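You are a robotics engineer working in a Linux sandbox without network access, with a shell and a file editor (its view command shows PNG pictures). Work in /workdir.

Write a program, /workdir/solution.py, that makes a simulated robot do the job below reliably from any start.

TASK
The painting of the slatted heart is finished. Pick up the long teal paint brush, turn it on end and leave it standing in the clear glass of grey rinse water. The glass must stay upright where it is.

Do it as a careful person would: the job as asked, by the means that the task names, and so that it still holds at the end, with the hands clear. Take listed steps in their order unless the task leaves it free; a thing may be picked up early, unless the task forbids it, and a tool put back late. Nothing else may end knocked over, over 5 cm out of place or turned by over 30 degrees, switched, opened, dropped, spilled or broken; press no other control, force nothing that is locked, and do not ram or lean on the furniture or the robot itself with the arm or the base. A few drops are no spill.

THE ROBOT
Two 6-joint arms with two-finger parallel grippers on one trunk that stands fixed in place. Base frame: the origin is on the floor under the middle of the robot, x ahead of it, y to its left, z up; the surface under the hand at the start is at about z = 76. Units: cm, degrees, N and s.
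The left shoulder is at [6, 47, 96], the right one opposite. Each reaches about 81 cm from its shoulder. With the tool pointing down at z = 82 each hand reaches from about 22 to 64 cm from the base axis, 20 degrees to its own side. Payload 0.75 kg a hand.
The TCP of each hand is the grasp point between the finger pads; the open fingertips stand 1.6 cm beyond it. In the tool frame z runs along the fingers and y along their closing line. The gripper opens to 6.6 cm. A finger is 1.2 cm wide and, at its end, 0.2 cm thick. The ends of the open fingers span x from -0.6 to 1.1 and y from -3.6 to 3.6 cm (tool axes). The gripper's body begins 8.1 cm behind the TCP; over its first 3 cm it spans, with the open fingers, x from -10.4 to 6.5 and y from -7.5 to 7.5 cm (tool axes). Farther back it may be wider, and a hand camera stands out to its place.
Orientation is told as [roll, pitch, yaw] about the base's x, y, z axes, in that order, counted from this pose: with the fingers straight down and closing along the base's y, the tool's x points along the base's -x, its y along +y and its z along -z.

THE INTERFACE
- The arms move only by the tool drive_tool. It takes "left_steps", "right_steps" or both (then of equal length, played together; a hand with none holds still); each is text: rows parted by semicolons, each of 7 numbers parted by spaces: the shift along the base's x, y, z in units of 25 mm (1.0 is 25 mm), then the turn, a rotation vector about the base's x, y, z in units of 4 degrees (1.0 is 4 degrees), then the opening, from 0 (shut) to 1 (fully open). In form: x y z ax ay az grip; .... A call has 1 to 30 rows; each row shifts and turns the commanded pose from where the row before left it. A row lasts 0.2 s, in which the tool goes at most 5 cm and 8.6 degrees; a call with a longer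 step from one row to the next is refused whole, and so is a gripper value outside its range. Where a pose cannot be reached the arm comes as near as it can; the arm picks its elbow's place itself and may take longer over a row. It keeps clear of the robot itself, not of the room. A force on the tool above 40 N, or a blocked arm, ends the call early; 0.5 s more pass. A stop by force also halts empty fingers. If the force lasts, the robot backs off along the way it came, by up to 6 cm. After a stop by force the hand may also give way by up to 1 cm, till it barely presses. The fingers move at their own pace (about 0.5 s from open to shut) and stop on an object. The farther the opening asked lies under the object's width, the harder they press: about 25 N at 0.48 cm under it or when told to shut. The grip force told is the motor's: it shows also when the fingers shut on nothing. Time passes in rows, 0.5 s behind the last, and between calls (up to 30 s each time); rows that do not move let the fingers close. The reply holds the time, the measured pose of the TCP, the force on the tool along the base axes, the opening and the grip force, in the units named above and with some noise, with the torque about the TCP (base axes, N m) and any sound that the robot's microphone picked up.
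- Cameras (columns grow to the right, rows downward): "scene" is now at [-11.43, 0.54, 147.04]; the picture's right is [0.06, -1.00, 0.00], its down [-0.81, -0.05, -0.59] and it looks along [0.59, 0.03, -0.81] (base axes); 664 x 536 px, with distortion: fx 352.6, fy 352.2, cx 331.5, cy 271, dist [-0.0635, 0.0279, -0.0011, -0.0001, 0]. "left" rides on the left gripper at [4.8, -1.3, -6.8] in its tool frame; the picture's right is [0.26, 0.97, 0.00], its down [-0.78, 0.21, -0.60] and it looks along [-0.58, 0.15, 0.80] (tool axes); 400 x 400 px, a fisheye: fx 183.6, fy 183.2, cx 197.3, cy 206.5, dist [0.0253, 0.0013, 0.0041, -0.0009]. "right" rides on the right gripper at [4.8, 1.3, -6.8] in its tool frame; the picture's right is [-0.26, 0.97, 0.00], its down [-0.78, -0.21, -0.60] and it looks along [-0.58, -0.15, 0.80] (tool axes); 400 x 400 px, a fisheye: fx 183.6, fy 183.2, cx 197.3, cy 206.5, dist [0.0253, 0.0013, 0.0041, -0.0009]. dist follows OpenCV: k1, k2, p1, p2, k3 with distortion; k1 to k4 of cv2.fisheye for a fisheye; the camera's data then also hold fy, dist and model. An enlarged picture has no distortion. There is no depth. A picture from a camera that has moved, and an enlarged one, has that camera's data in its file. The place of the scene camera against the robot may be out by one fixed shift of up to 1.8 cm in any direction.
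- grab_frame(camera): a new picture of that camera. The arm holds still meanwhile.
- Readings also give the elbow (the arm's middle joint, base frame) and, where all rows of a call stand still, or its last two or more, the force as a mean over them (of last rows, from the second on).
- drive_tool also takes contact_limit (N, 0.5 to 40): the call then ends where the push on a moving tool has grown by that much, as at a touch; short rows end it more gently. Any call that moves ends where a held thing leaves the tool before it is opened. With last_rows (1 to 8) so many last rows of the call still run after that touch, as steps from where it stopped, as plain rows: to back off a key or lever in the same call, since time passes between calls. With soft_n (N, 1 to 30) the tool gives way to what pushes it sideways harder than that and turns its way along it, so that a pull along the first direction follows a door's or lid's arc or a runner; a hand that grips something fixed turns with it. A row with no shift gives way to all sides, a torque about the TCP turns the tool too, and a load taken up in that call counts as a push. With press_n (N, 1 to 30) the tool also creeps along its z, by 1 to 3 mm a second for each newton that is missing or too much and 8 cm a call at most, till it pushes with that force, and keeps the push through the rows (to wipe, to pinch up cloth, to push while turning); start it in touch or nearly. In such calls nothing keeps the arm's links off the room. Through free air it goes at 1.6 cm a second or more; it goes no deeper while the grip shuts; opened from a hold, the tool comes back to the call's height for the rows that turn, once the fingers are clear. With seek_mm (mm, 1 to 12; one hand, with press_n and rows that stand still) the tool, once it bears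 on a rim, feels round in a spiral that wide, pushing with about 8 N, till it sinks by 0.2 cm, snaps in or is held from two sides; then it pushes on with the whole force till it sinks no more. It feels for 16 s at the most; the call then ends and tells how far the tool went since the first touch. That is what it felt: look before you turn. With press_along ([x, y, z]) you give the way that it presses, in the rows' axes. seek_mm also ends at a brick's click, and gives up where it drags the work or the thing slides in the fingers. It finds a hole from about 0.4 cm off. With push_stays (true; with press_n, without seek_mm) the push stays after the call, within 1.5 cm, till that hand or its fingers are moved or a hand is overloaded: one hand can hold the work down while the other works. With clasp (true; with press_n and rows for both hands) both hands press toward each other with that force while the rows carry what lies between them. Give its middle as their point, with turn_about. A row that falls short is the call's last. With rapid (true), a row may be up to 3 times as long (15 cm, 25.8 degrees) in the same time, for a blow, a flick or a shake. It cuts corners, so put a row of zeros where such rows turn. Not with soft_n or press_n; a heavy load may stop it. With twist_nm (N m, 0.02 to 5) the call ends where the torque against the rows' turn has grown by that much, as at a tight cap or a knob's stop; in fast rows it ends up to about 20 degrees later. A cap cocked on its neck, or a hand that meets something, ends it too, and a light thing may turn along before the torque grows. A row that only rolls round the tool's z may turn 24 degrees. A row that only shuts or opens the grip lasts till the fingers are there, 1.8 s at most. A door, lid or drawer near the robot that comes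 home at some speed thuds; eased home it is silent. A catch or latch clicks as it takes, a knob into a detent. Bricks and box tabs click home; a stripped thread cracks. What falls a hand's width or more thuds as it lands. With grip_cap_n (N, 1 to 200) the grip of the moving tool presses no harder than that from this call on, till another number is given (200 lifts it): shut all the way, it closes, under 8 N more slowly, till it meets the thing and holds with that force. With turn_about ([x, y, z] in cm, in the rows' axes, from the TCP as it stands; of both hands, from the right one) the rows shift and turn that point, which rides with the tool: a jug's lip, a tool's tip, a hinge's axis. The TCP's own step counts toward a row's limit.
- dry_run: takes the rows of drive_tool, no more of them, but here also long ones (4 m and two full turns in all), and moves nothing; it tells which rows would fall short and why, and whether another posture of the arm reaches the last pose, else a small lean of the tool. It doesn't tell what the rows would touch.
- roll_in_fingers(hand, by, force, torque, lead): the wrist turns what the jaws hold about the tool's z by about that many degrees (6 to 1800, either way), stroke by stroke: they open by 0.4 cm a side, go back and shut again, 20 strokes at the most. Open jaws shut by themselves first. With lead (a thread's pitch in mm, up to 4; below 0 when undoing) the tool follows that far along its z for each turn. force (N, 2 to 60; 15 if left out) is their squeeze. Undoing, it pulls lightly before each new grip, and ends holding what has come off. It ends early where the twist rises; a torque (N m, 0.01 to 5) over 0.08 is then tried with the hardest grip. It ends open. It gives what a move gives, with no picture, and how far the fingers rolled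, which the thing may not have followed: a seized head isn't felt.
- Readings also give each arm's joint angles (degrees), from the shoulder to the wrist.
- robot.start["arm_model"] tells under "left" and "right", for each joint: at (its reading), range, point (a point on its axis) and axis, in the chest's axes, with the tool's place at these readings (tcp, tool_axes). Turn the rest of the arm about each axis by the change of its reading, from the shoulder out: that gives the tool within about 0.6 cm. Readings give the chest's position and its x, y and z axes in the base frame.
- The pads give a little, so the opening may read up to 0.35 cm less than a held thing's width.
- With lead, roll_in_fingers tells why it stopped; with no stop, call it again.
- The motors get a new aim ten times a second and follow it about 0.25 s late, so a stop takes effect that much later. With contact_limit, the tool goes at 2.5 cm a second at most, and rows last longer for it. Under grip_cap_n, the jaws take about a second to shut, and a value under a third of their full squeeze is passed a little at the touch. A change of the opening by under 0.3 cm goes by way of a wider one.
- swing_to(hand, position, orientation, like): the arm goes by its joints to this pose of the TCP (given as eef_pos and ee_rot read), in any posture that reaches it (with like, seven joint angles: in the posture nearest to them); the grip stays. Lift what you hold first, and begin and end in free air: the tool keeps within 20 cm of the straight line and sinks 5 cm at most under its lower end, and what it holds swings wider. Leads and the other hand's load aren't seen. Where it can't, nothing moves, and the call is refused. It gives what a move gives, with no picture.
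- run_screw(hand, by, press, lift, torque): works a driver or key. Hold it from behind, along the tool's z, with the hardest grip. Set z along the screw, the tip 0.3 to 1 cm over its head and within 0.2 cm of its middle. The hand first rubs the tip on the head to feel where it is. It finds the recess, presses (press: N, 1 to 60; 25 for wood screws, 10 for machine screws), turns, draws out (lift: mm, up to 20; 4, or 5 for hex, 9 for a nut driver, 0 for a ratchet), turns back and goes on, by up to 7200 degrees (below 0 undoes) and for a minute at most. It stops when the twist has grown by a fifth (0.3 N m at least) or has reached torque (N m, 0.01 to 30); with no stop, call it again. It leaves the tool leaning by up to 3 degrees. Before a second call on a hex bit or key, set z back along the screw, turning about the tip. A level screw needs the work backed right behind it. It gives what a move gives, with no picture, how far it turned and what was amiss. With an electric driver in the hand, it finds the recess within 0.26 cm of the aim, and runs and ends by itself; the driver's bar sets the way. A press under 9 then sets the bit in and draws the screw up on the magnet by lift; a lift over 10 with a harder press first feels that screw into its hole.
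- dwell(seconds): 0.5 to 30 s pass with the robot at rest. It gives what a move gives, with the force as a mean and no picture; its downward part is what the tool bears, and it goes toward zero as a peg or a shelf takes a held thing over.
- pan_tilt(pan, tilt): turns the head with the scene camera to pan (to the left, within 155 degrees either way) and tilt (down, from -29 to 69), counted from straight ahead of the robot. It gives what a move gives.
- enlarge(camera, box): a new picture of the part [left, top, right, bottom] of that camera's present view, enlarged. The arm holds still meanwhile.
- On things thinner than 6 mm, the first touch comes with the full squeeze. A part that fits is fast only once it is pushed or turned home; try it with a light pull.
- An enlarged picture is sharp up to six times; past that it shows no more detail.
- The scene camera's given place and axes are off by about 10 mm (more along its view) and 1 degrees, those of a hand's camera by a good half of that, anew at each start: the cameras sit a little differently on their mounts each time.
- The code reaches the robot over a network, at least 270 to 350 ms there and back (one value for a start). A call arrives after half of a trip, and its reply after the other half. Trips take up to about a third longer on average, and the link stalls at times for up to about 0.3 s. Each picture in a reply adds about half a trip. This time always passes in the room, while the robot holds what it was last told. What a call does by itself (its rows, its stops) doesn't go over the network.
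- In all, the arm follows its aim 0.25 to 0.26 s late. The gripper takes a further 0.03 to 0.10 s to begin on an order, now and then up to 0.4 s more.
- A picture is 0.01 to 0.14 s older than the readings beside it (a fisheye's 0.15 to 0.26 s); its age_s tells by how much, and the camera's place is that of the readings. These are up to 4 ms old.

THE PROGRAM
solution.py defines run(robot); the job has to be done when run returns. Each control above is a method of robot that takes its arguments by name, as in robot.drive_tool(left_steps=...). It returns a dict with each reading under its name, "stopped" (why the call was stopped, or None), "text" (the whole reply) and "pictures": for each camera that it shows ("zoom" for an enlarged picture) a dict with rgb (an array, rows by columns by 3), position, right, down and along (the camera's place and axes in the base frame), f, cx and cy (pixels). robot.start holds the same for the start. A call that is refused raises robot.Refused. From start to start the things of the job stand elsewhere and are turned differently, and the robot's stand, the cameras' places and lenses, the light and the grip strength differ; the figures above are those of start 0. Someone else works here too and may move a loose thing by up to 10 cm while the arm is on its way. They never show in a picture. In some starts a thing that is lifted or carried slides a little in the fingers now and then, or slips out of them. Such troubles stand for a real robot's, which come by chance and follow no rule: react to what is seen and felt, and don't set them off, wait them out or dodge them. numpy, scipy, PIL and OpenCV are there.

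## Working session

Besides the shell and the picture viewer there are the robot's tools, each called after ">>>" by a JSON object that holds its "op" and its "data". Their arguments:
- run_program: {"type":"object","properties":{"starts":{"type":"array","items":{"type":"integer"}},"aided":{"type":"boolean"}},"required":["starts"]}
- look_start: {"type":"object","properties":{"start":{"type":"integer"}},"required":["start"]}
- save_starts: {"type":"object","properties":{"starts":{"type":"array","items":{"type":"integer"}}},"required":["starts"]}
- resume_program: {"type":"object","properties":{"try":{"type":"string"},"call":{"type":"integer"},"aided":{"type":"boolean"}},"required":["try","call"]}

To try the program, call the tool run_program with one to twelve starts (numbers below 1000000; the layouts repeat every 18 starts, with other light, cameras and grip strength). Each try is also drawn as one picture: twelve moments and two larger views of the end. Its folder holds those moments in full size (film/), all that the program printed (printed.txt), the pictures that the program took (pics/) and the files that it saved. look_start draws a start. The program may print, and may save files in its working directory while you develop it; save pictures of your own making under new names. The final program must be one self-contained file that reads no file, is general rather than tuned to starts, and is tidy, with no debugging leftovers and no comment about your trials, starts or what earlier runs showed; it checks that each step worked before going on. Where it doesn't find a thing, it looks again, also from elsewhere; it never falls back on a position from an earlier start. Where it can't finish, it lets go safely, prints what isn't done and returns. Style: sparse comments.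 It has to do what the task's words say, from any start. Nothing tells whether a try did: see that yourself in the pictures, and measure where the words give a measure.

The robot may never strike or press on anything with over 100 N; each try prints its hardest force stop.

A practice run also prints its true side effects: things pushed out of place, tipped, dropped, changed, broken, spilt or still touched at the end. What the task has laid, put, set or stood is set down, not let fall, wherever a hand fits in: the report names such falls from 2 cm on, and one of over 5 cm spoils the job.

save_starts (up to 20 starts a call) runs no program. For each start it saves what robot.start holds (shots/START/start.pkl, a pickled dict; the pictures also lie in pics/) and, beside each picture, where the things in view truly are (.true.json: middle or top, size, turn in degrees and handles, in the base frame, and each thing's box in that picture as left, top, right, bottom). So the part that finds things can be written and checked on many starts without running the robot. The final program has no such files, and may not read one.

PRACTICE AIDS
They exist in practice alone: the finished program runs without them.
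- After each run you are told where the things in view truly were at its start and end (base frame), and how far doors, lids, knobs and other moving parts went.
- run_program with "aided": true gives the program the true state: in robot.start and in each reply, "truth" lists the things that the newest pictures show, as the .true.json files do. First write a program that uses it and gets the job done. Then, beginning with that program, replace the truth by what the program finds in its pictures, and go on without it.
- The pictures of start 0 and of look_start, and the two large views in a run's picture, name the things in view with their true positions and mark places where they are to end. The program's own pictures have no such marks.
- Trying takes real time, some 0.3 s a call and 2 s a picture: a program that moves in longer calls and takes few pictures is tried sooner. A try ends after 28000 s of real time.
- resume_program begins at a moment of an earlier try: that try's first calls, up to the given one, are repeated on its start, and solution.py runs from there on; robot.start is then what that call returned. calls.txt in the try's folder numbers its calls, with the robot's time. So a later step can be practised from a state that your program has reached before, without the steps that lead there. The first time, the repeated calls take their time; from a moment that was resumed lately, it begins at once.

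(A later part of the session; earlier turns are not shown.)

>>> {"op": "run_program", "data": {"starts": [810024,810025,810026,810027,810028,810029,810030,810031,810032,810033,810034,810035]}}

```text
start 810024: the program ran to its end; ended at 92 s after 54 calls; force stops 0; side effects: none; picture: runs/054_start810024/film.png
truly, at the start (base frame, cm): teal flat brush middle [34.5, -11.9, 76.4], turned 57.0 degrees; rinse glass middle [32.5, 8.2, 80.6], turned 22.0 degrees
truly, at the end (base frame, cm): teal flat brush middle [36.3, 10.6, 87.2], turned -149.0 degrees; rinse glass middle [32.5, 8.2, 80.6], turned 22.0 degrees; fine brush middle [64.9, 4.1, 76.4], turned -2.0 degrees; wide brush middle [66.0, -0.4, 76.5], turned 2.0 degrees; pine plaque middle [63.0, 17.0, 76.6], turned -90.0 degrees; small wooden heart middle [57.9, 31.0, 76.3], turned -80.0 degrees
The brush stands in the glass.

start 810025: the program ran to its end; ended at 89 s after 59 calls; force stops 0; side effects: none; picture: runs/054_start810025/film.png
truly, at the start (base frame, cm): teal flat brush middle [32.0, -14.9, 76.4], turned -106.0 degrees; rinse glass middle [43.9, 12.9, 80.6], turned -98.0 degrees; pine plaque middle [63.0, 17.0, 76.6], turned -90.0 degrees; small wooden heart middle [57.9, 31.0, 76.3], turned -80.0 degrees; fine brush middle [64.9, 4.0, 76.4], turned -2.0 degrees
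truly, at the end (base frame, cm): teal flat brush middle [48.3, 11.3, 87.3], turned 162.0 degrees; rinse glass middle [43.9, 12.9, 80.6], turned -98.0 degrees; small wooden heart middle [57.9, 31.0, 76.3], turned -80.0 degrees; wooden star middle [64.3, 37.6, 76.3], turned -70.0 degrees; fine brush middle [64.9, 4.0, 76.4], turned -2.0 degrees; wide brush middle [66.0, -0.4, 76.5], turned 2.0 degrees; pine plaque middle [63.0, 17.0, 76.6], turned -90.0 degrees; wooden tag middle [71.0, 32.0, 76.3], turned -102.0 degrees; sanding block middle [75.0, 15.0, 77.4], turned -85.0 degrees
The brush stands in the glass.

start 810026: the program ran to its end; ended at 124 s after 74 calls; force stops 0; side effects: none; picture: runs/054_start810026/film.png
truly, at the start (base frame, cm): teal flat brush middle [32.9, -10.2, 76.4], turned -68.0 degrees; rinse glass middle [42.9, 8.5, 80.6], turned -65.0 degrees; fine brush middle [64.9, 14.1, 76.4], turned -2.0 degrees; pine plaque middle [63.0, 27.0, 76.6], turned -90.0 degrees; wide brush middle [66.0, 9.6, 76.5], turned 2.0 degrees
truly, at the end (base frame, cm): teal flat brush middle [47.4, 7.5, 87.2], turned 172.0 degrees; rinse glass middle [42.9, 8.5, 80.6], turned -65.0 degrees; small wooden heart middle [57.9, 41.0, 76.3], turned -80.0 degrees; pine plaque middle [63.0, 27.0, 76.6], turned -90.0 degrees; fine brush middle [64.9, 14.1, 76.4], turned -2.0 degrees; wide brush middle [66.0, 9.6, 76.5], turned 2.0 degrees; wooden star middle [64.3, 47.6, 76.3], turned -70.0 degrees; slatted wooden heart middle [72.9, -21.8, 76.4], turned 154.0 degrees; white paint lid middle [78.4, -5.3, 76.6], turned -90.0 degrees; wooden tag middle [71.0, 42.0, 76.3], turned -102.0 degrees
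Setback: the brush slipped out of the fingers
The brush stands in the glass.

start 810027: the program ran to its end; ended at 100 s after 61 calls; force stops 0; side effects: none; picture: runs/054_start810027/film.png
truly, at the start (base frame, cm): teal flat brush middle [34.4, 9.3, 76.4], turned -30.0 degrees; rinse glass middle [52.0, 31.6, 80.6], turned 101.0 degrees
truly, at the end (base frame, cm): teal flat brush middle [56.1, 33.7, 87.3], turned -151.0 degrees; rinse glass middle [52.0, 31.6, 80.6], turned 101.0 degrees; small wooden heart middle [57.9, 51.0, 76.3], turned -80.0 degrees; pine plaque middle [63.0, 37.0, 76.6], turned -90.0 degrees; wooden star middle [64.3, 57.6, 76.3], turned -70.0 degrees; wooden tag middle [71.0, 52.0, 76.3], turned -102.0 degrees; sanding block middle [75.0, 35.0, 77.4], turned -85.0 degrees; fine brush middle [65.0, 24.0, 76.4], turned -2.0 degrees; paint-clogged sandpaper middle [78.5, 58.5, 76.0]; slatted wooden heart middle [72.9, -11.8, 76.4], turned 154.0 degrees; wide brush middle [66.0, 19.6, 76.5], turned 2.0 degrees
The brush stands in the glass.

start 810028: the program ran to its end; ended at 99 s after 60 calls; force stops 0; side effects: none; picture: runs/054_start810028/film.png
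truly, at the start (base frame, cm): teal flat brush middle [46.2, -10.1, 76.4], turned 101.0 degrees; rinse glass middle [33.9, 7.8, 80.6], turned 82.0 degrees
truly, at the end (base frame, cm): teal flat brush middle [38.3, 9.1, 87.3], turned -164.0 degrees; rinse glass middle [33.9, 7.8, 80.6], turned 82.0 degrees; wide brush middle [66.0, 9.6, 76.5], turned 2.0 degrees; fine brush middle [64.9, 14.0, 76.4], turned -2.0 degrees; small wooden heart middle [57.9, 41.0, 76.3], turned -80.0 degrees
The brush stands in the glass.

start 810029: the program ran to its end; ended at 92 s after 57 calls; force stops 0; side effects: none; picture: runs/054_start810029/film.png
truly, at the start (base frame, cm): teal flat brush middle [30.1, -17.4, 76.4], turned -84.0 degrees; rinse glass middle [40.7, 10.3, 80.6], turned 162.0 degrees; pine plaque middle [58.0, 12.0, 76.6], turned -90.0 degrees; small wooden heart middle [52.9, 26.0, 76.3], turned -80.0 degrees; fine brush middle [59.9, -1.0, 76.4], turned -2.0 degrees; wooden star middle [59.3, 32.6, 76.3], turned -70.0 degrees; wide brush middle [60.9, -5.4, 76.5], turned 2.0 degrees
truly, at the end (base frame, cm): teal flat brush middle [45.3, 10.9, 87.3], turned -174.0 degrees; rinse glass middle [40.7, 10.3, 80.6], turned 162.0 degrees; small wooden heart middle [52.9, 26.0, 76.3], turned -80.0 degrees; fine brush middle [59.9, -1.0, 76.4], turned -2.0 degrees; wooden star middle [59.3, 32.6, 76.3], turned -70.0 degrees; wide brush middle [60.9, -5.4, 76.5], turned 2.0 degrees; pine plaque middle [58.0, 12.0, 76.6], turned -90.0 degrees; wooden tag middle [66.0, 27.0, 76.3], turned -102.0 degrees; sanding block middle [70.0, 10.0, 77.4], turned -85.0 degrees
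The brush stands in the glass.

start 810030: the program ran to its end; ended at 95 s after 60 calls; force stops 0; side effects: none; picture: runs/054_start810030/film.png
truly, at the start (base frame, cm): teal flat brush middle [44.1, -11.5, 76.4], turned 90.0 degrees; rinse glass middle [41.7, 11.1, 80.6], turned -150.0 degrees; wide brush middle [61.0, 4.6, 76.5], turned 2.0 degrees; fine brush middle [59.9, 9.1, 76.4], turned -2.0 degrees; pine plaque middle [58.0, 22.0, 76.6], turned -90.0 degrees
truly, at the end (base frame, cm): teal flat brush middle [45.7, 9.7, 86.7], turned 164.0 degrees; rinse glass middle [41.7, 11.1, 80.6], turned -150.0 degrees; small wooden heart middle [52.9, 36.0, 76.3], turned -80.0 degrees; pine plaque middle [58.0, 22.0, 76.6], turned -90.0 degrees; wooden star middle [59.3, 42.6, 76.3], turned -70.0 degrees; fine brush middle [59.9, 9.1, 76.4], turned -2.0 degrees; wide brush middle [61.0, 4.6, 76.5], turned 2.0 degrees; wooden tag middle [66.0, 37.0, 76.3], turned -102.0 degrees; sanding block middle [70.0, 20.0, 77.4], turned -85.0 degrees; white paint lid middle [73.4, -10.3, 76.6], turned -90.0 degrees
The brush stands in the glass.

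start 810031: the program ran to its end; ended at 202 s after 110 calls; force stops 0; side effects: none; picture: runs/054_start810031/film.png
truly, at the start (base frame, cm): teal flat brush middle [34.0, -21.0, 76.4], turned 36.0 degrees; rinse glass middle [37.8, 8.9, 80.6], turned -8.0 degrees; fine brush middle [64.9, 14.1, 76.4], turned -2.0 degrees; wide brush middle [66.0, 9.6, 76.5], turned 2.0 degrees; pine plaque middle [63.0, 27.0, 76.6], turned -90.0 degrees
truly, at the end (base frame, cm): teal flat brush middle [42.0, 8.5, 86.7], turned 177.0 degrees; rinse glass middle [37.8, 8.9, 80.6], turned -8.0 degrees; small wooden heart middle [57.9, 41.0, 76.3], turned -80.0 degrees; pine plaque middle [63.0, 27.0, 76.6], turned -90.0 degrees; wide brush middle [66.0, 9.6, 76.5], turned 2.0 degrees; fine brush middle [64.9, 14.1, 76.4], turned -2.0 degrees; wooden star middle [64.3, 47.6, 76.3], turned -70.0 degrees
Setback: right arm: stopped in row 9 (right hand): the held thing left the tool; the commanded pose is now the measured one
Setback: the brush has to be laid down and gripped anew
The brush stands in the glass.

start 810032: the program ran to its end; ended at 89 s after 54 calls; force stops 0; side effects: none; picture: runs/054_start810032/film.png
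truly, at the start (base frame, cm): teal flat brush middle [52.0, -8.9, 76.4], turned -91.0 degrees; rinse glass middle [43.2, 2.2, 80.6], turned -178.0 degrees
truly, at the end (base frame, cm): teal flat brush middle [45.4, -1.4, 86.8], turned 126.0 degrees; rinse glass middle [43.2, 2.2, 80.6], turned -178.0 degrees; pine plaque middle [68.0, 22.0, 76.6], turned -90.0 degrees; small wooden heart middle [62.9, 36.0, 76.3], turned -80.0 degrees; fine brush middle [69.9, 9.0, 76.4], turned -2.0 degrees; wide brush middle [71.0, 4.6, 76.5], turned 2.0 degrees; wooden star middle [69.3, 42.6, 76.3], turned -70.0 degrees; sanding block middle [80.0, 20.0, 77.4], turned -85.0 degrees
The brush stands in the glass.

start 810033: the program ran to its end; ended at 93 s after 56 calls; force stops 0; side effects: none; picture: runs/054_start810033/film.png
truly, at the start (base frame, cm): teal flat brush middle [37.0, -10.8, 76.4], turned 99.0 degrees; rinse glass middle [43.6, 11.1, 80.6], turned -21.0 degrees
truly, at the end (base frame, cm): teal flat brush middle [47.7, 12.3, 86.8], turned -167.0 degrees; rinse glass middle [43.6, 11.1, 80.6], turned -21.0 degrees; small wooden heart middle [57.9, 41.0, 76.3], turned -80.0 degrees; pine plaque middle [63.0, 27.0, 76.6], turned -90.0 degrees; wide brush middle [66.0, 9.6, 76.5], turned 2.0 degrees; fine brush middle [64.9, 14.1, 76.4], turned -2.0 degrees; wooden star middle [64.3, 47.6, 76.3], turned -70.0 degrees; wooden tag middle [71.0, 42.0, 76.3], turned -102.0 degrees; white paint lid middle [78.4, -5.3, 76.6], turned -90.0 degrees
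The brush stands in the glass.

start 810034: the program ran to its end; ended at 86 s after 55 calls; force stops 0; side effects: none; picture: runs/054_start810034/film.png
truly, at the start (base frame, cm): teal flat brush middle [36.4, -12.8, 76.4], turned 130.0 degrees; rinse glass middle [23.4, 10.2, 80.6], turned -84.0 degrees; pine plaque middle [58.0, 22.0, 76.6], turned -90.0 degrees; fine brush middle [59.9, 9.1, 76.4], turned -2.0 degrees; wide brush middle [61.0, 4.6, 76.5], turned 2.0 degrees; small wooden heart middle [52.9, 36.0, 76.3], turned -80.0 degrees
truly, at the end (base frame, cm): teal flat brush middle [27.5, 12.3, 87.3], turned -153.0 degrees; rinse glass middle [23.4, 10.2, 80.6], turned -84.0 degrees; fine brush middle [59.9, 9.1, 76.4], turned -2.0 degrees; wide brush middle [61.0, 4.6, 76.5], turned 2.0 degrees; pine plaque middle [58.0, 22.0, 76.6], turned -90.0 degrees
The brush stands in the glass.

start 810035: the program ran to its end; ended at 153 s after 87 calls; force stops 0; side effects: none; picture: runs/054_start810035/film.png
truly, at the start (base frame, cm): teal flat brush middle [31.7, -13.2, 76.4], turned 70.0 degrees; rinse glass middle [35.5, 29.5, 80.6], turned 82.0 degrees; pine plaque middle [58.0, 32.0, 76.6], turned -90.0 degrees; small wooden heart middle [52.9, 46.0, 76.3], turned -80.0 degrees; fine brush middle [59.9, 19.1, 76.4], turned -2.0 degrees
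truly, at the end (base frame, cm): teal flat brush middle [39.1, 31.8, 86.8], turned -152.0 degrees; rinse glass middle [35.5, 29.5, 80.6], turned 82.0 degrees; small wooden heart middle [52.9, 46.0, 76.3], turned -80.0 degrees; wooden star middle [59.3, 52.6, 76.3], turned -70.0 degrees; pine plaque middle [58.0, 32.0, 76.6], turned -90.0 degrees; fine brush middle [59.9, 19.1, 76.4], turned -2.0 degrees; wide brush middle [61.0, 14.6, 76.5], turned 2.0 degrees; wooden tag middle [66.0, 47.0, 76.3], turned -102.0 degrees
Setback: the brush has to be laid down and gripped anew
The brush stands in the glass.
```

```bash
cd /workdir; md5sum solution.py /tmp/v5.py; wc -l solution.py; python3 -m py_compile solution.py && echo ok; grep -n -E "open\(|truth|dbg|pickle|imread|imwrite|\.save\(" solution.py; grep -n "#" solution.py | head -60; ls runs | tail -26
```

```text
f8c503be2d9831d77bba1745e6f005f0  solution.py
f8c503be2d9831d77bba1745e6f005f0  /tmp/v5.py
1228 solution.py
ok
74:        # Restate the model with a straight wrist, where the wrist angles are Euler angles.
141:# The brush, in cm from the tip of its bristles. The collar parts the ferrule from the handle.
150:# Spheres (x, y, z, radius) round the gripper, in the tool frame.
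630:        # A load is carried over the table, well in from its edge.
700:        # The handle may be propped on the robot's plate; the collar is low down even then.
825:            # The brush may be standing in the glass, leaning any way.
893:        # A small shift is the cameras' own error and holds for the glass too; a large one is a move.
924:            # The joints' friction reads as a push too, also while the hand sinks freely.
951:            # The lower finger of a tilted hand rises as it shuts, so the hand has to follow it down.
052_start32
052_start34
053_start810012
053_start810013
053_start810014
053_start810015
053_start810016
053_start810017
053_start810018
053_start810019
053_start810020
053_start810021
053_start810022
053_start810023
054_start810024
054_start810025
054_start810026
054_start810027
054_start810028
054_start810029
054_start810030
054_start810031
054_start810032
054_start810033
054_start810034
054_start810035
```

View /workdir/runs/054_start810035/film.png

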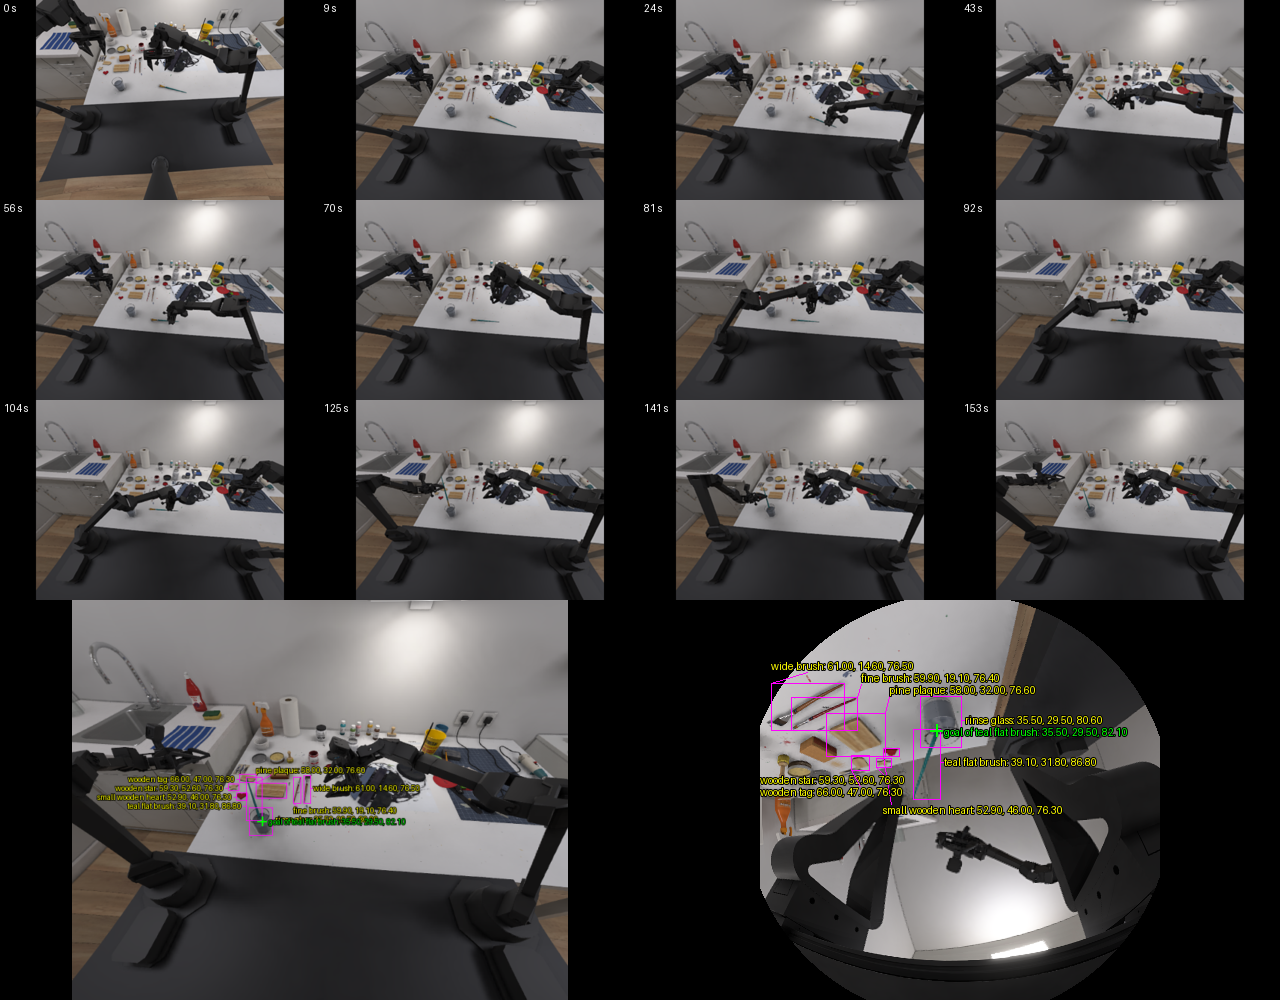

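```bash
cd /workdir; ls runs/054_start810035 runs/054_start810035/film; python3 - <<'E'
from PIL import Image, ImageDraw
import glob
ds=sorted(glob.glob('runs/053_*')+glob.glob('runs/054_*'))
for part in range(2):
    M=Image.new('RGB',(4*400,3*400))
    for i,d in enumerate(ds[part*12:part*12+12]):
        im=Image.open(d+'/film.png').convert('RGB')
        c=im.crop((760,600,1160,1000))
        ImageDraw.Draw(c).text((4,4),d.split('start')[1],fill=(255,255,255))
        M.paste(c,((i%4)*400,(i//4)*400))
    M.save(f'/tmp/ends{part}.png')
E
for d in runs/053_* runs/054_*; do echo "== $d"; tail -n 6 $d/printed.txt; done
```

```text
runs/054_start810035:
calls.txt
film
film.png
pics
printed.txt
solution.py

runs/054_start810035/film:
00_0s.png
01_9s.png
02_24s.png
03_43s.png
04_56s.png
05_70s.png
06_81s.png
07_92s.png
08_104s.png
09_125s.png
10_141s.png
11_153s.png
== runs/053_start810012
The brush stands in the glass.
== runs/053_start810013
Setback: right arm: stopped in row 1 (right hand): the held thing left the tool; the commanded pose is now the measured one
The brush stands in the glass.
== runs/053_start810014
The brush stands in the glass.
== runs/053_start810015
The brush stands in the glass.
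== runs/053_start810016
Setback: the brush is not between the fingers as it should be
The brush stands in the glass.
== runs/053_start810017
Setback: the brush is not between the fingers as it should be
Setback: the brush has to be laid down and gripped anew
The brush stands in the glass.
== runs/053_start810018
Setback: the brush is not between the fingers as it should be
The brush stands in the glass.
== runs/053_start810019
The brush stands in the glass.
== runs/053_start810020
The brush stands in the glass.
== runs/053_start810021
The brush stands in the glass.
== runs/053_start810022
The brush stands in the glass.
== runs/053_start810023
Setback: the brush is not between the fingers as it should be
The brush stands in the glass.
== runs/054_start810024
The brush stands in the glass.
== runs/054_start810025
The brush stands in the glass.
== runs/054_start810026
Setback: the brush slipped out of the fingers
The brush stands in the glass.
== runs/054_start810027
The brush stands in the glass.
== runs/054_start810028
The brush stands in the glass.
== runs/054_start810029
The brush stands in the glass.
== runs/054_start810030
The brush stands in the glass.
== runs/054_start810031
Setback: right arm: stopped in row 9 (right hand): the held thing left the tool; the commanded pose is now the measured one
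Setback: the brush has to be laid down and gripped anew
The brush stands in the glass.
== runs/054_start810032
The brush stands in the glass.
== runs/054_start810033
The brush stands in the glass.
== runs/054_start810034
The brush stands in the glass.
== runs/054_start810035
Setback: the brush has to be laid down and gripped anew
The brush stands in the glass.
```

View /tmp/ends0.png

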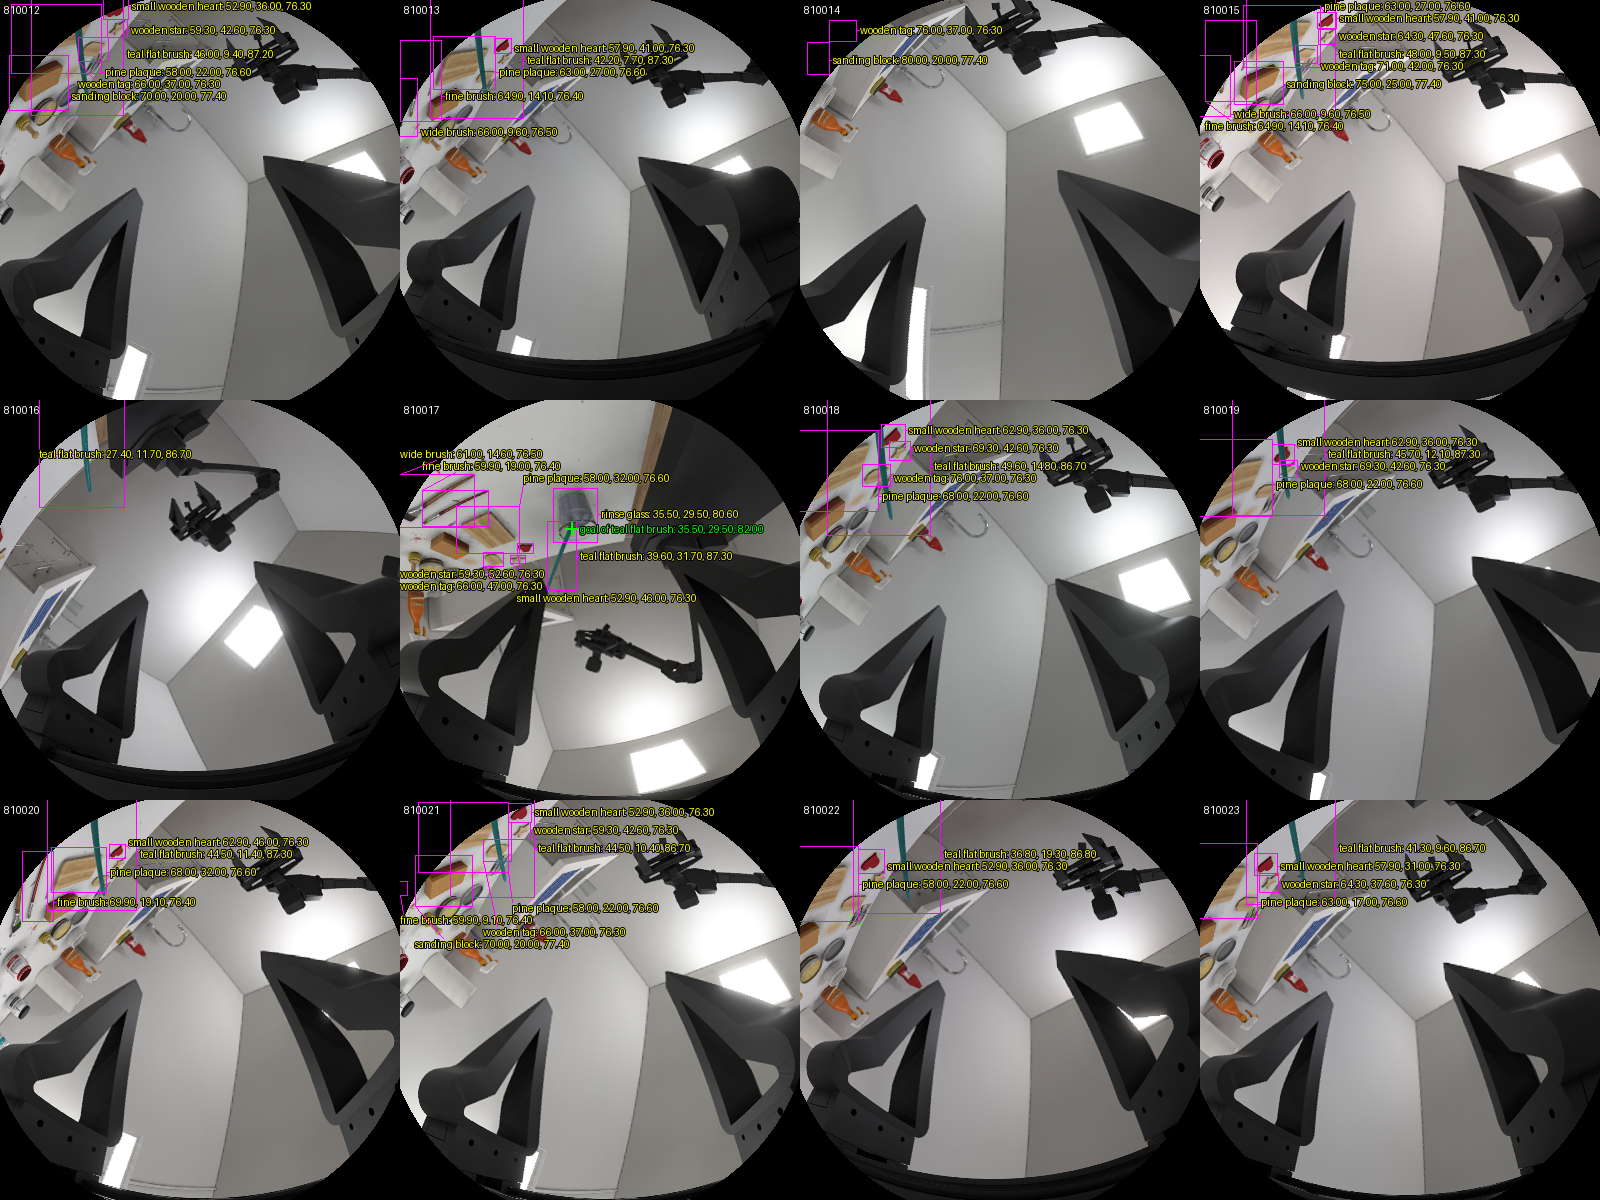

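View /tmp/ends1.png

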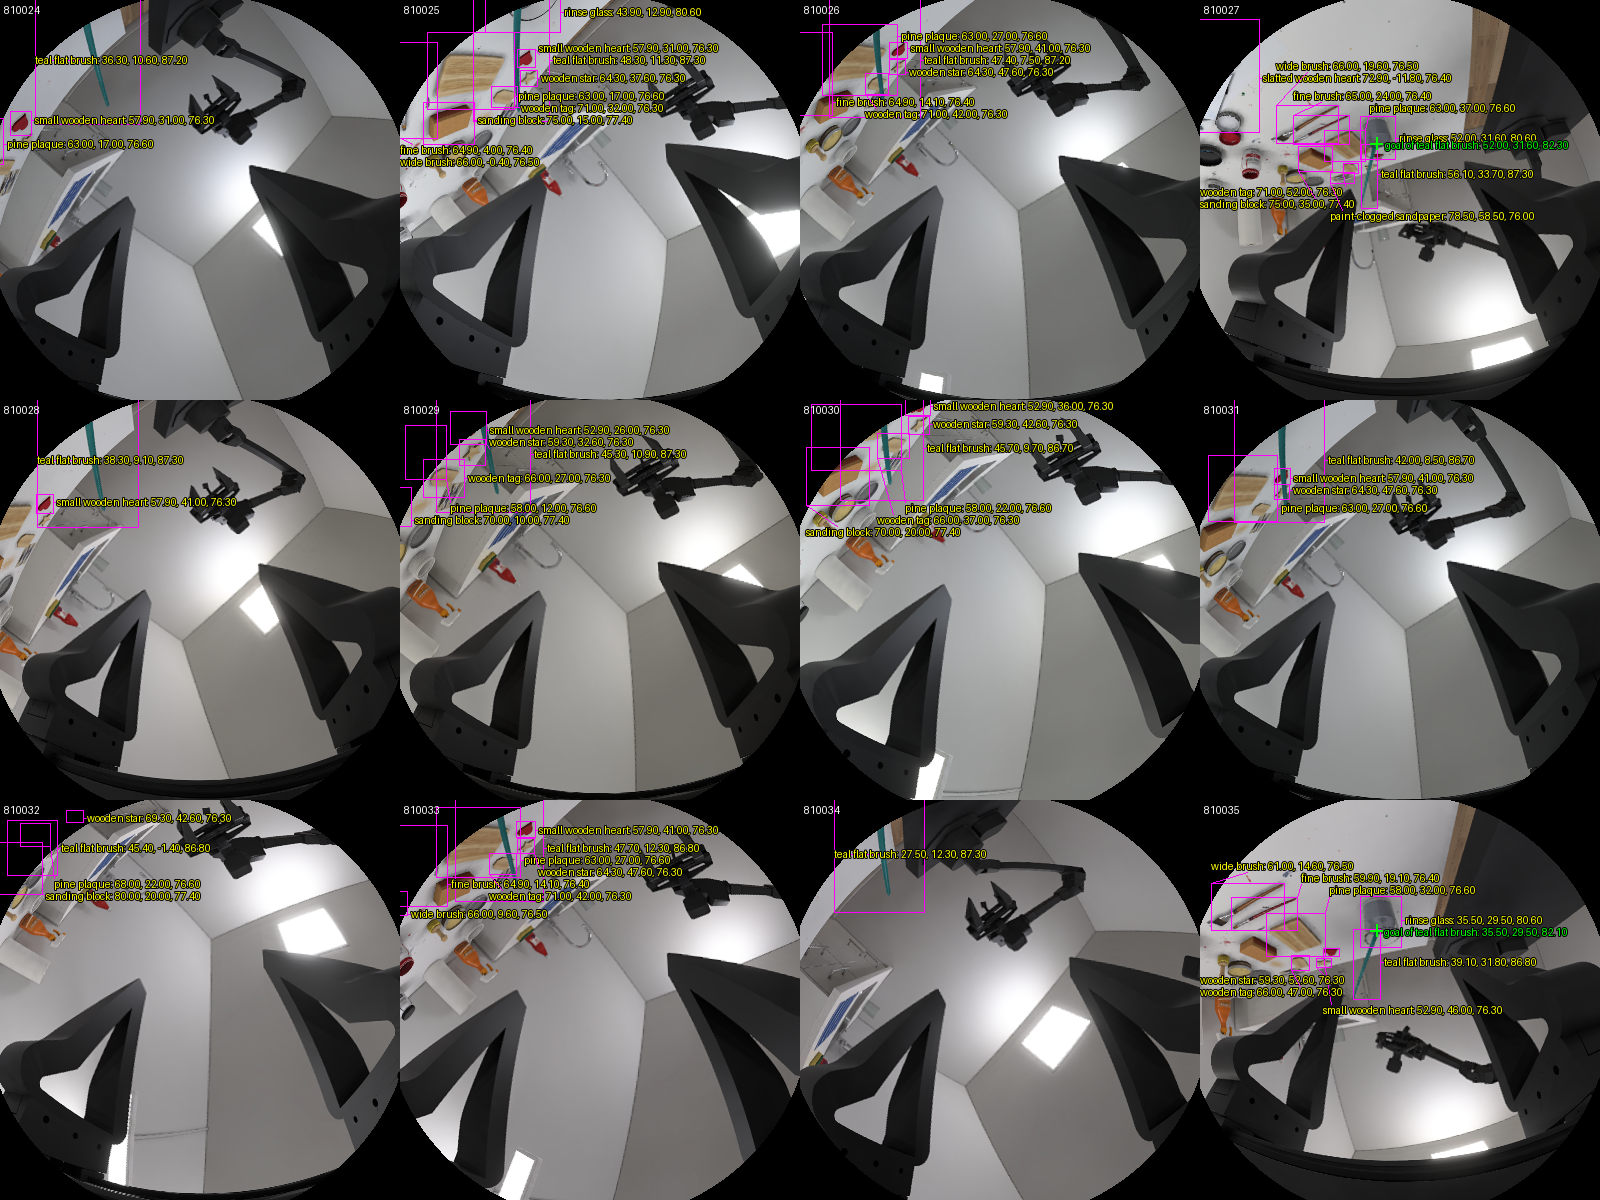

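```bash
cd /workdir; python3 - <<'E'
from PIL import Image, ImageDraw
import glob
ds=sorted(glob.glob('runs/053_*')+glob.glob('runs/054_*'))
M=Image.new('RGB',(6*300,4*300))
for i,d in enumerate(ds):
    f=sorted(glob.glob(d+'/film/*.png'))[-1]
    im=Image.open(f).convert('RGB'); w,h=im.size
    c=im.crop((int(w*.30),int(h*.30),int(w*.30)+int(h*.40),int(h*.70))).resize((300,300),Image.LANCZOS)
    ImageDraw.Draw(c).text((4,4),d.split('start')[1],fill=(255,255,0))
    M.paste(c,((i%6)*300,(i//6)*300))
M.save('/tmp/ends_scene.png'); print(w,h)
E
```

```text
640 400
```

View /tmp/ends_scene.png

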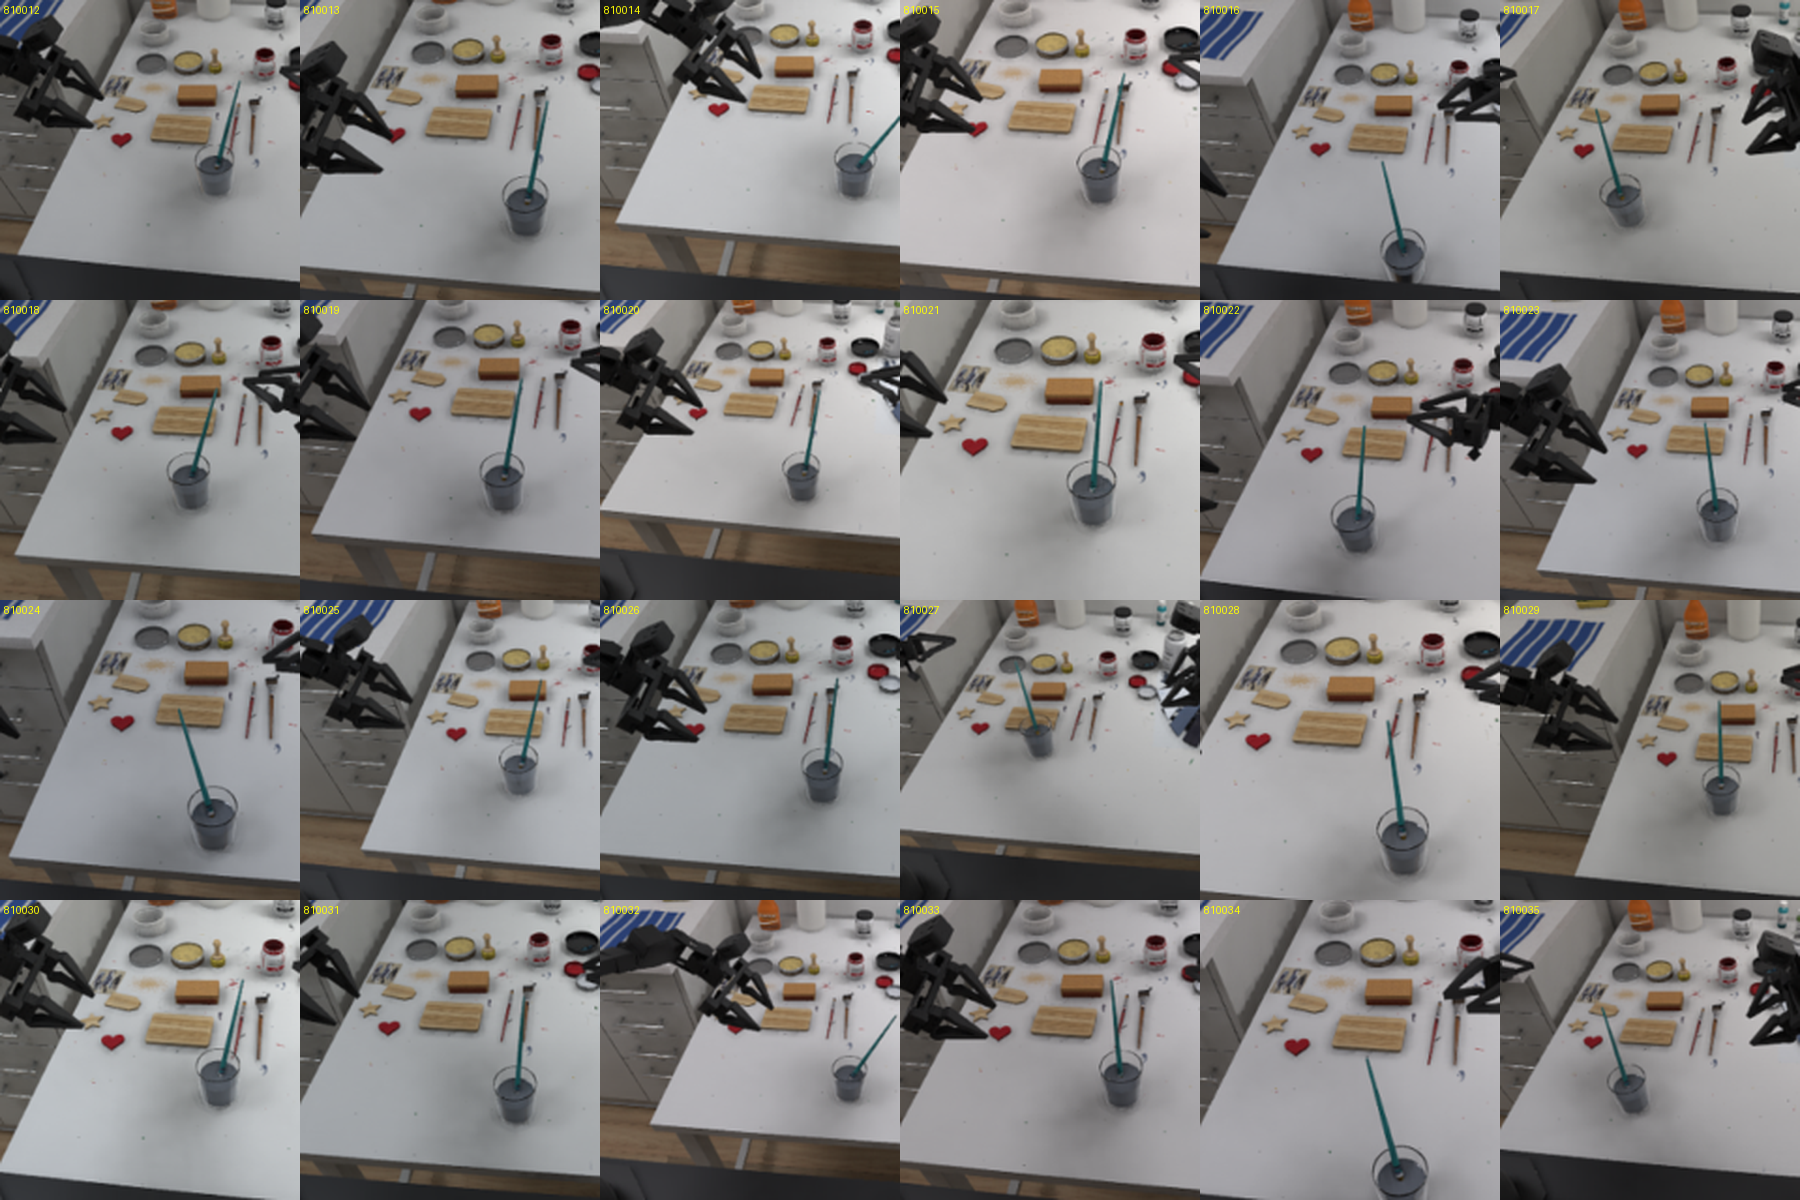

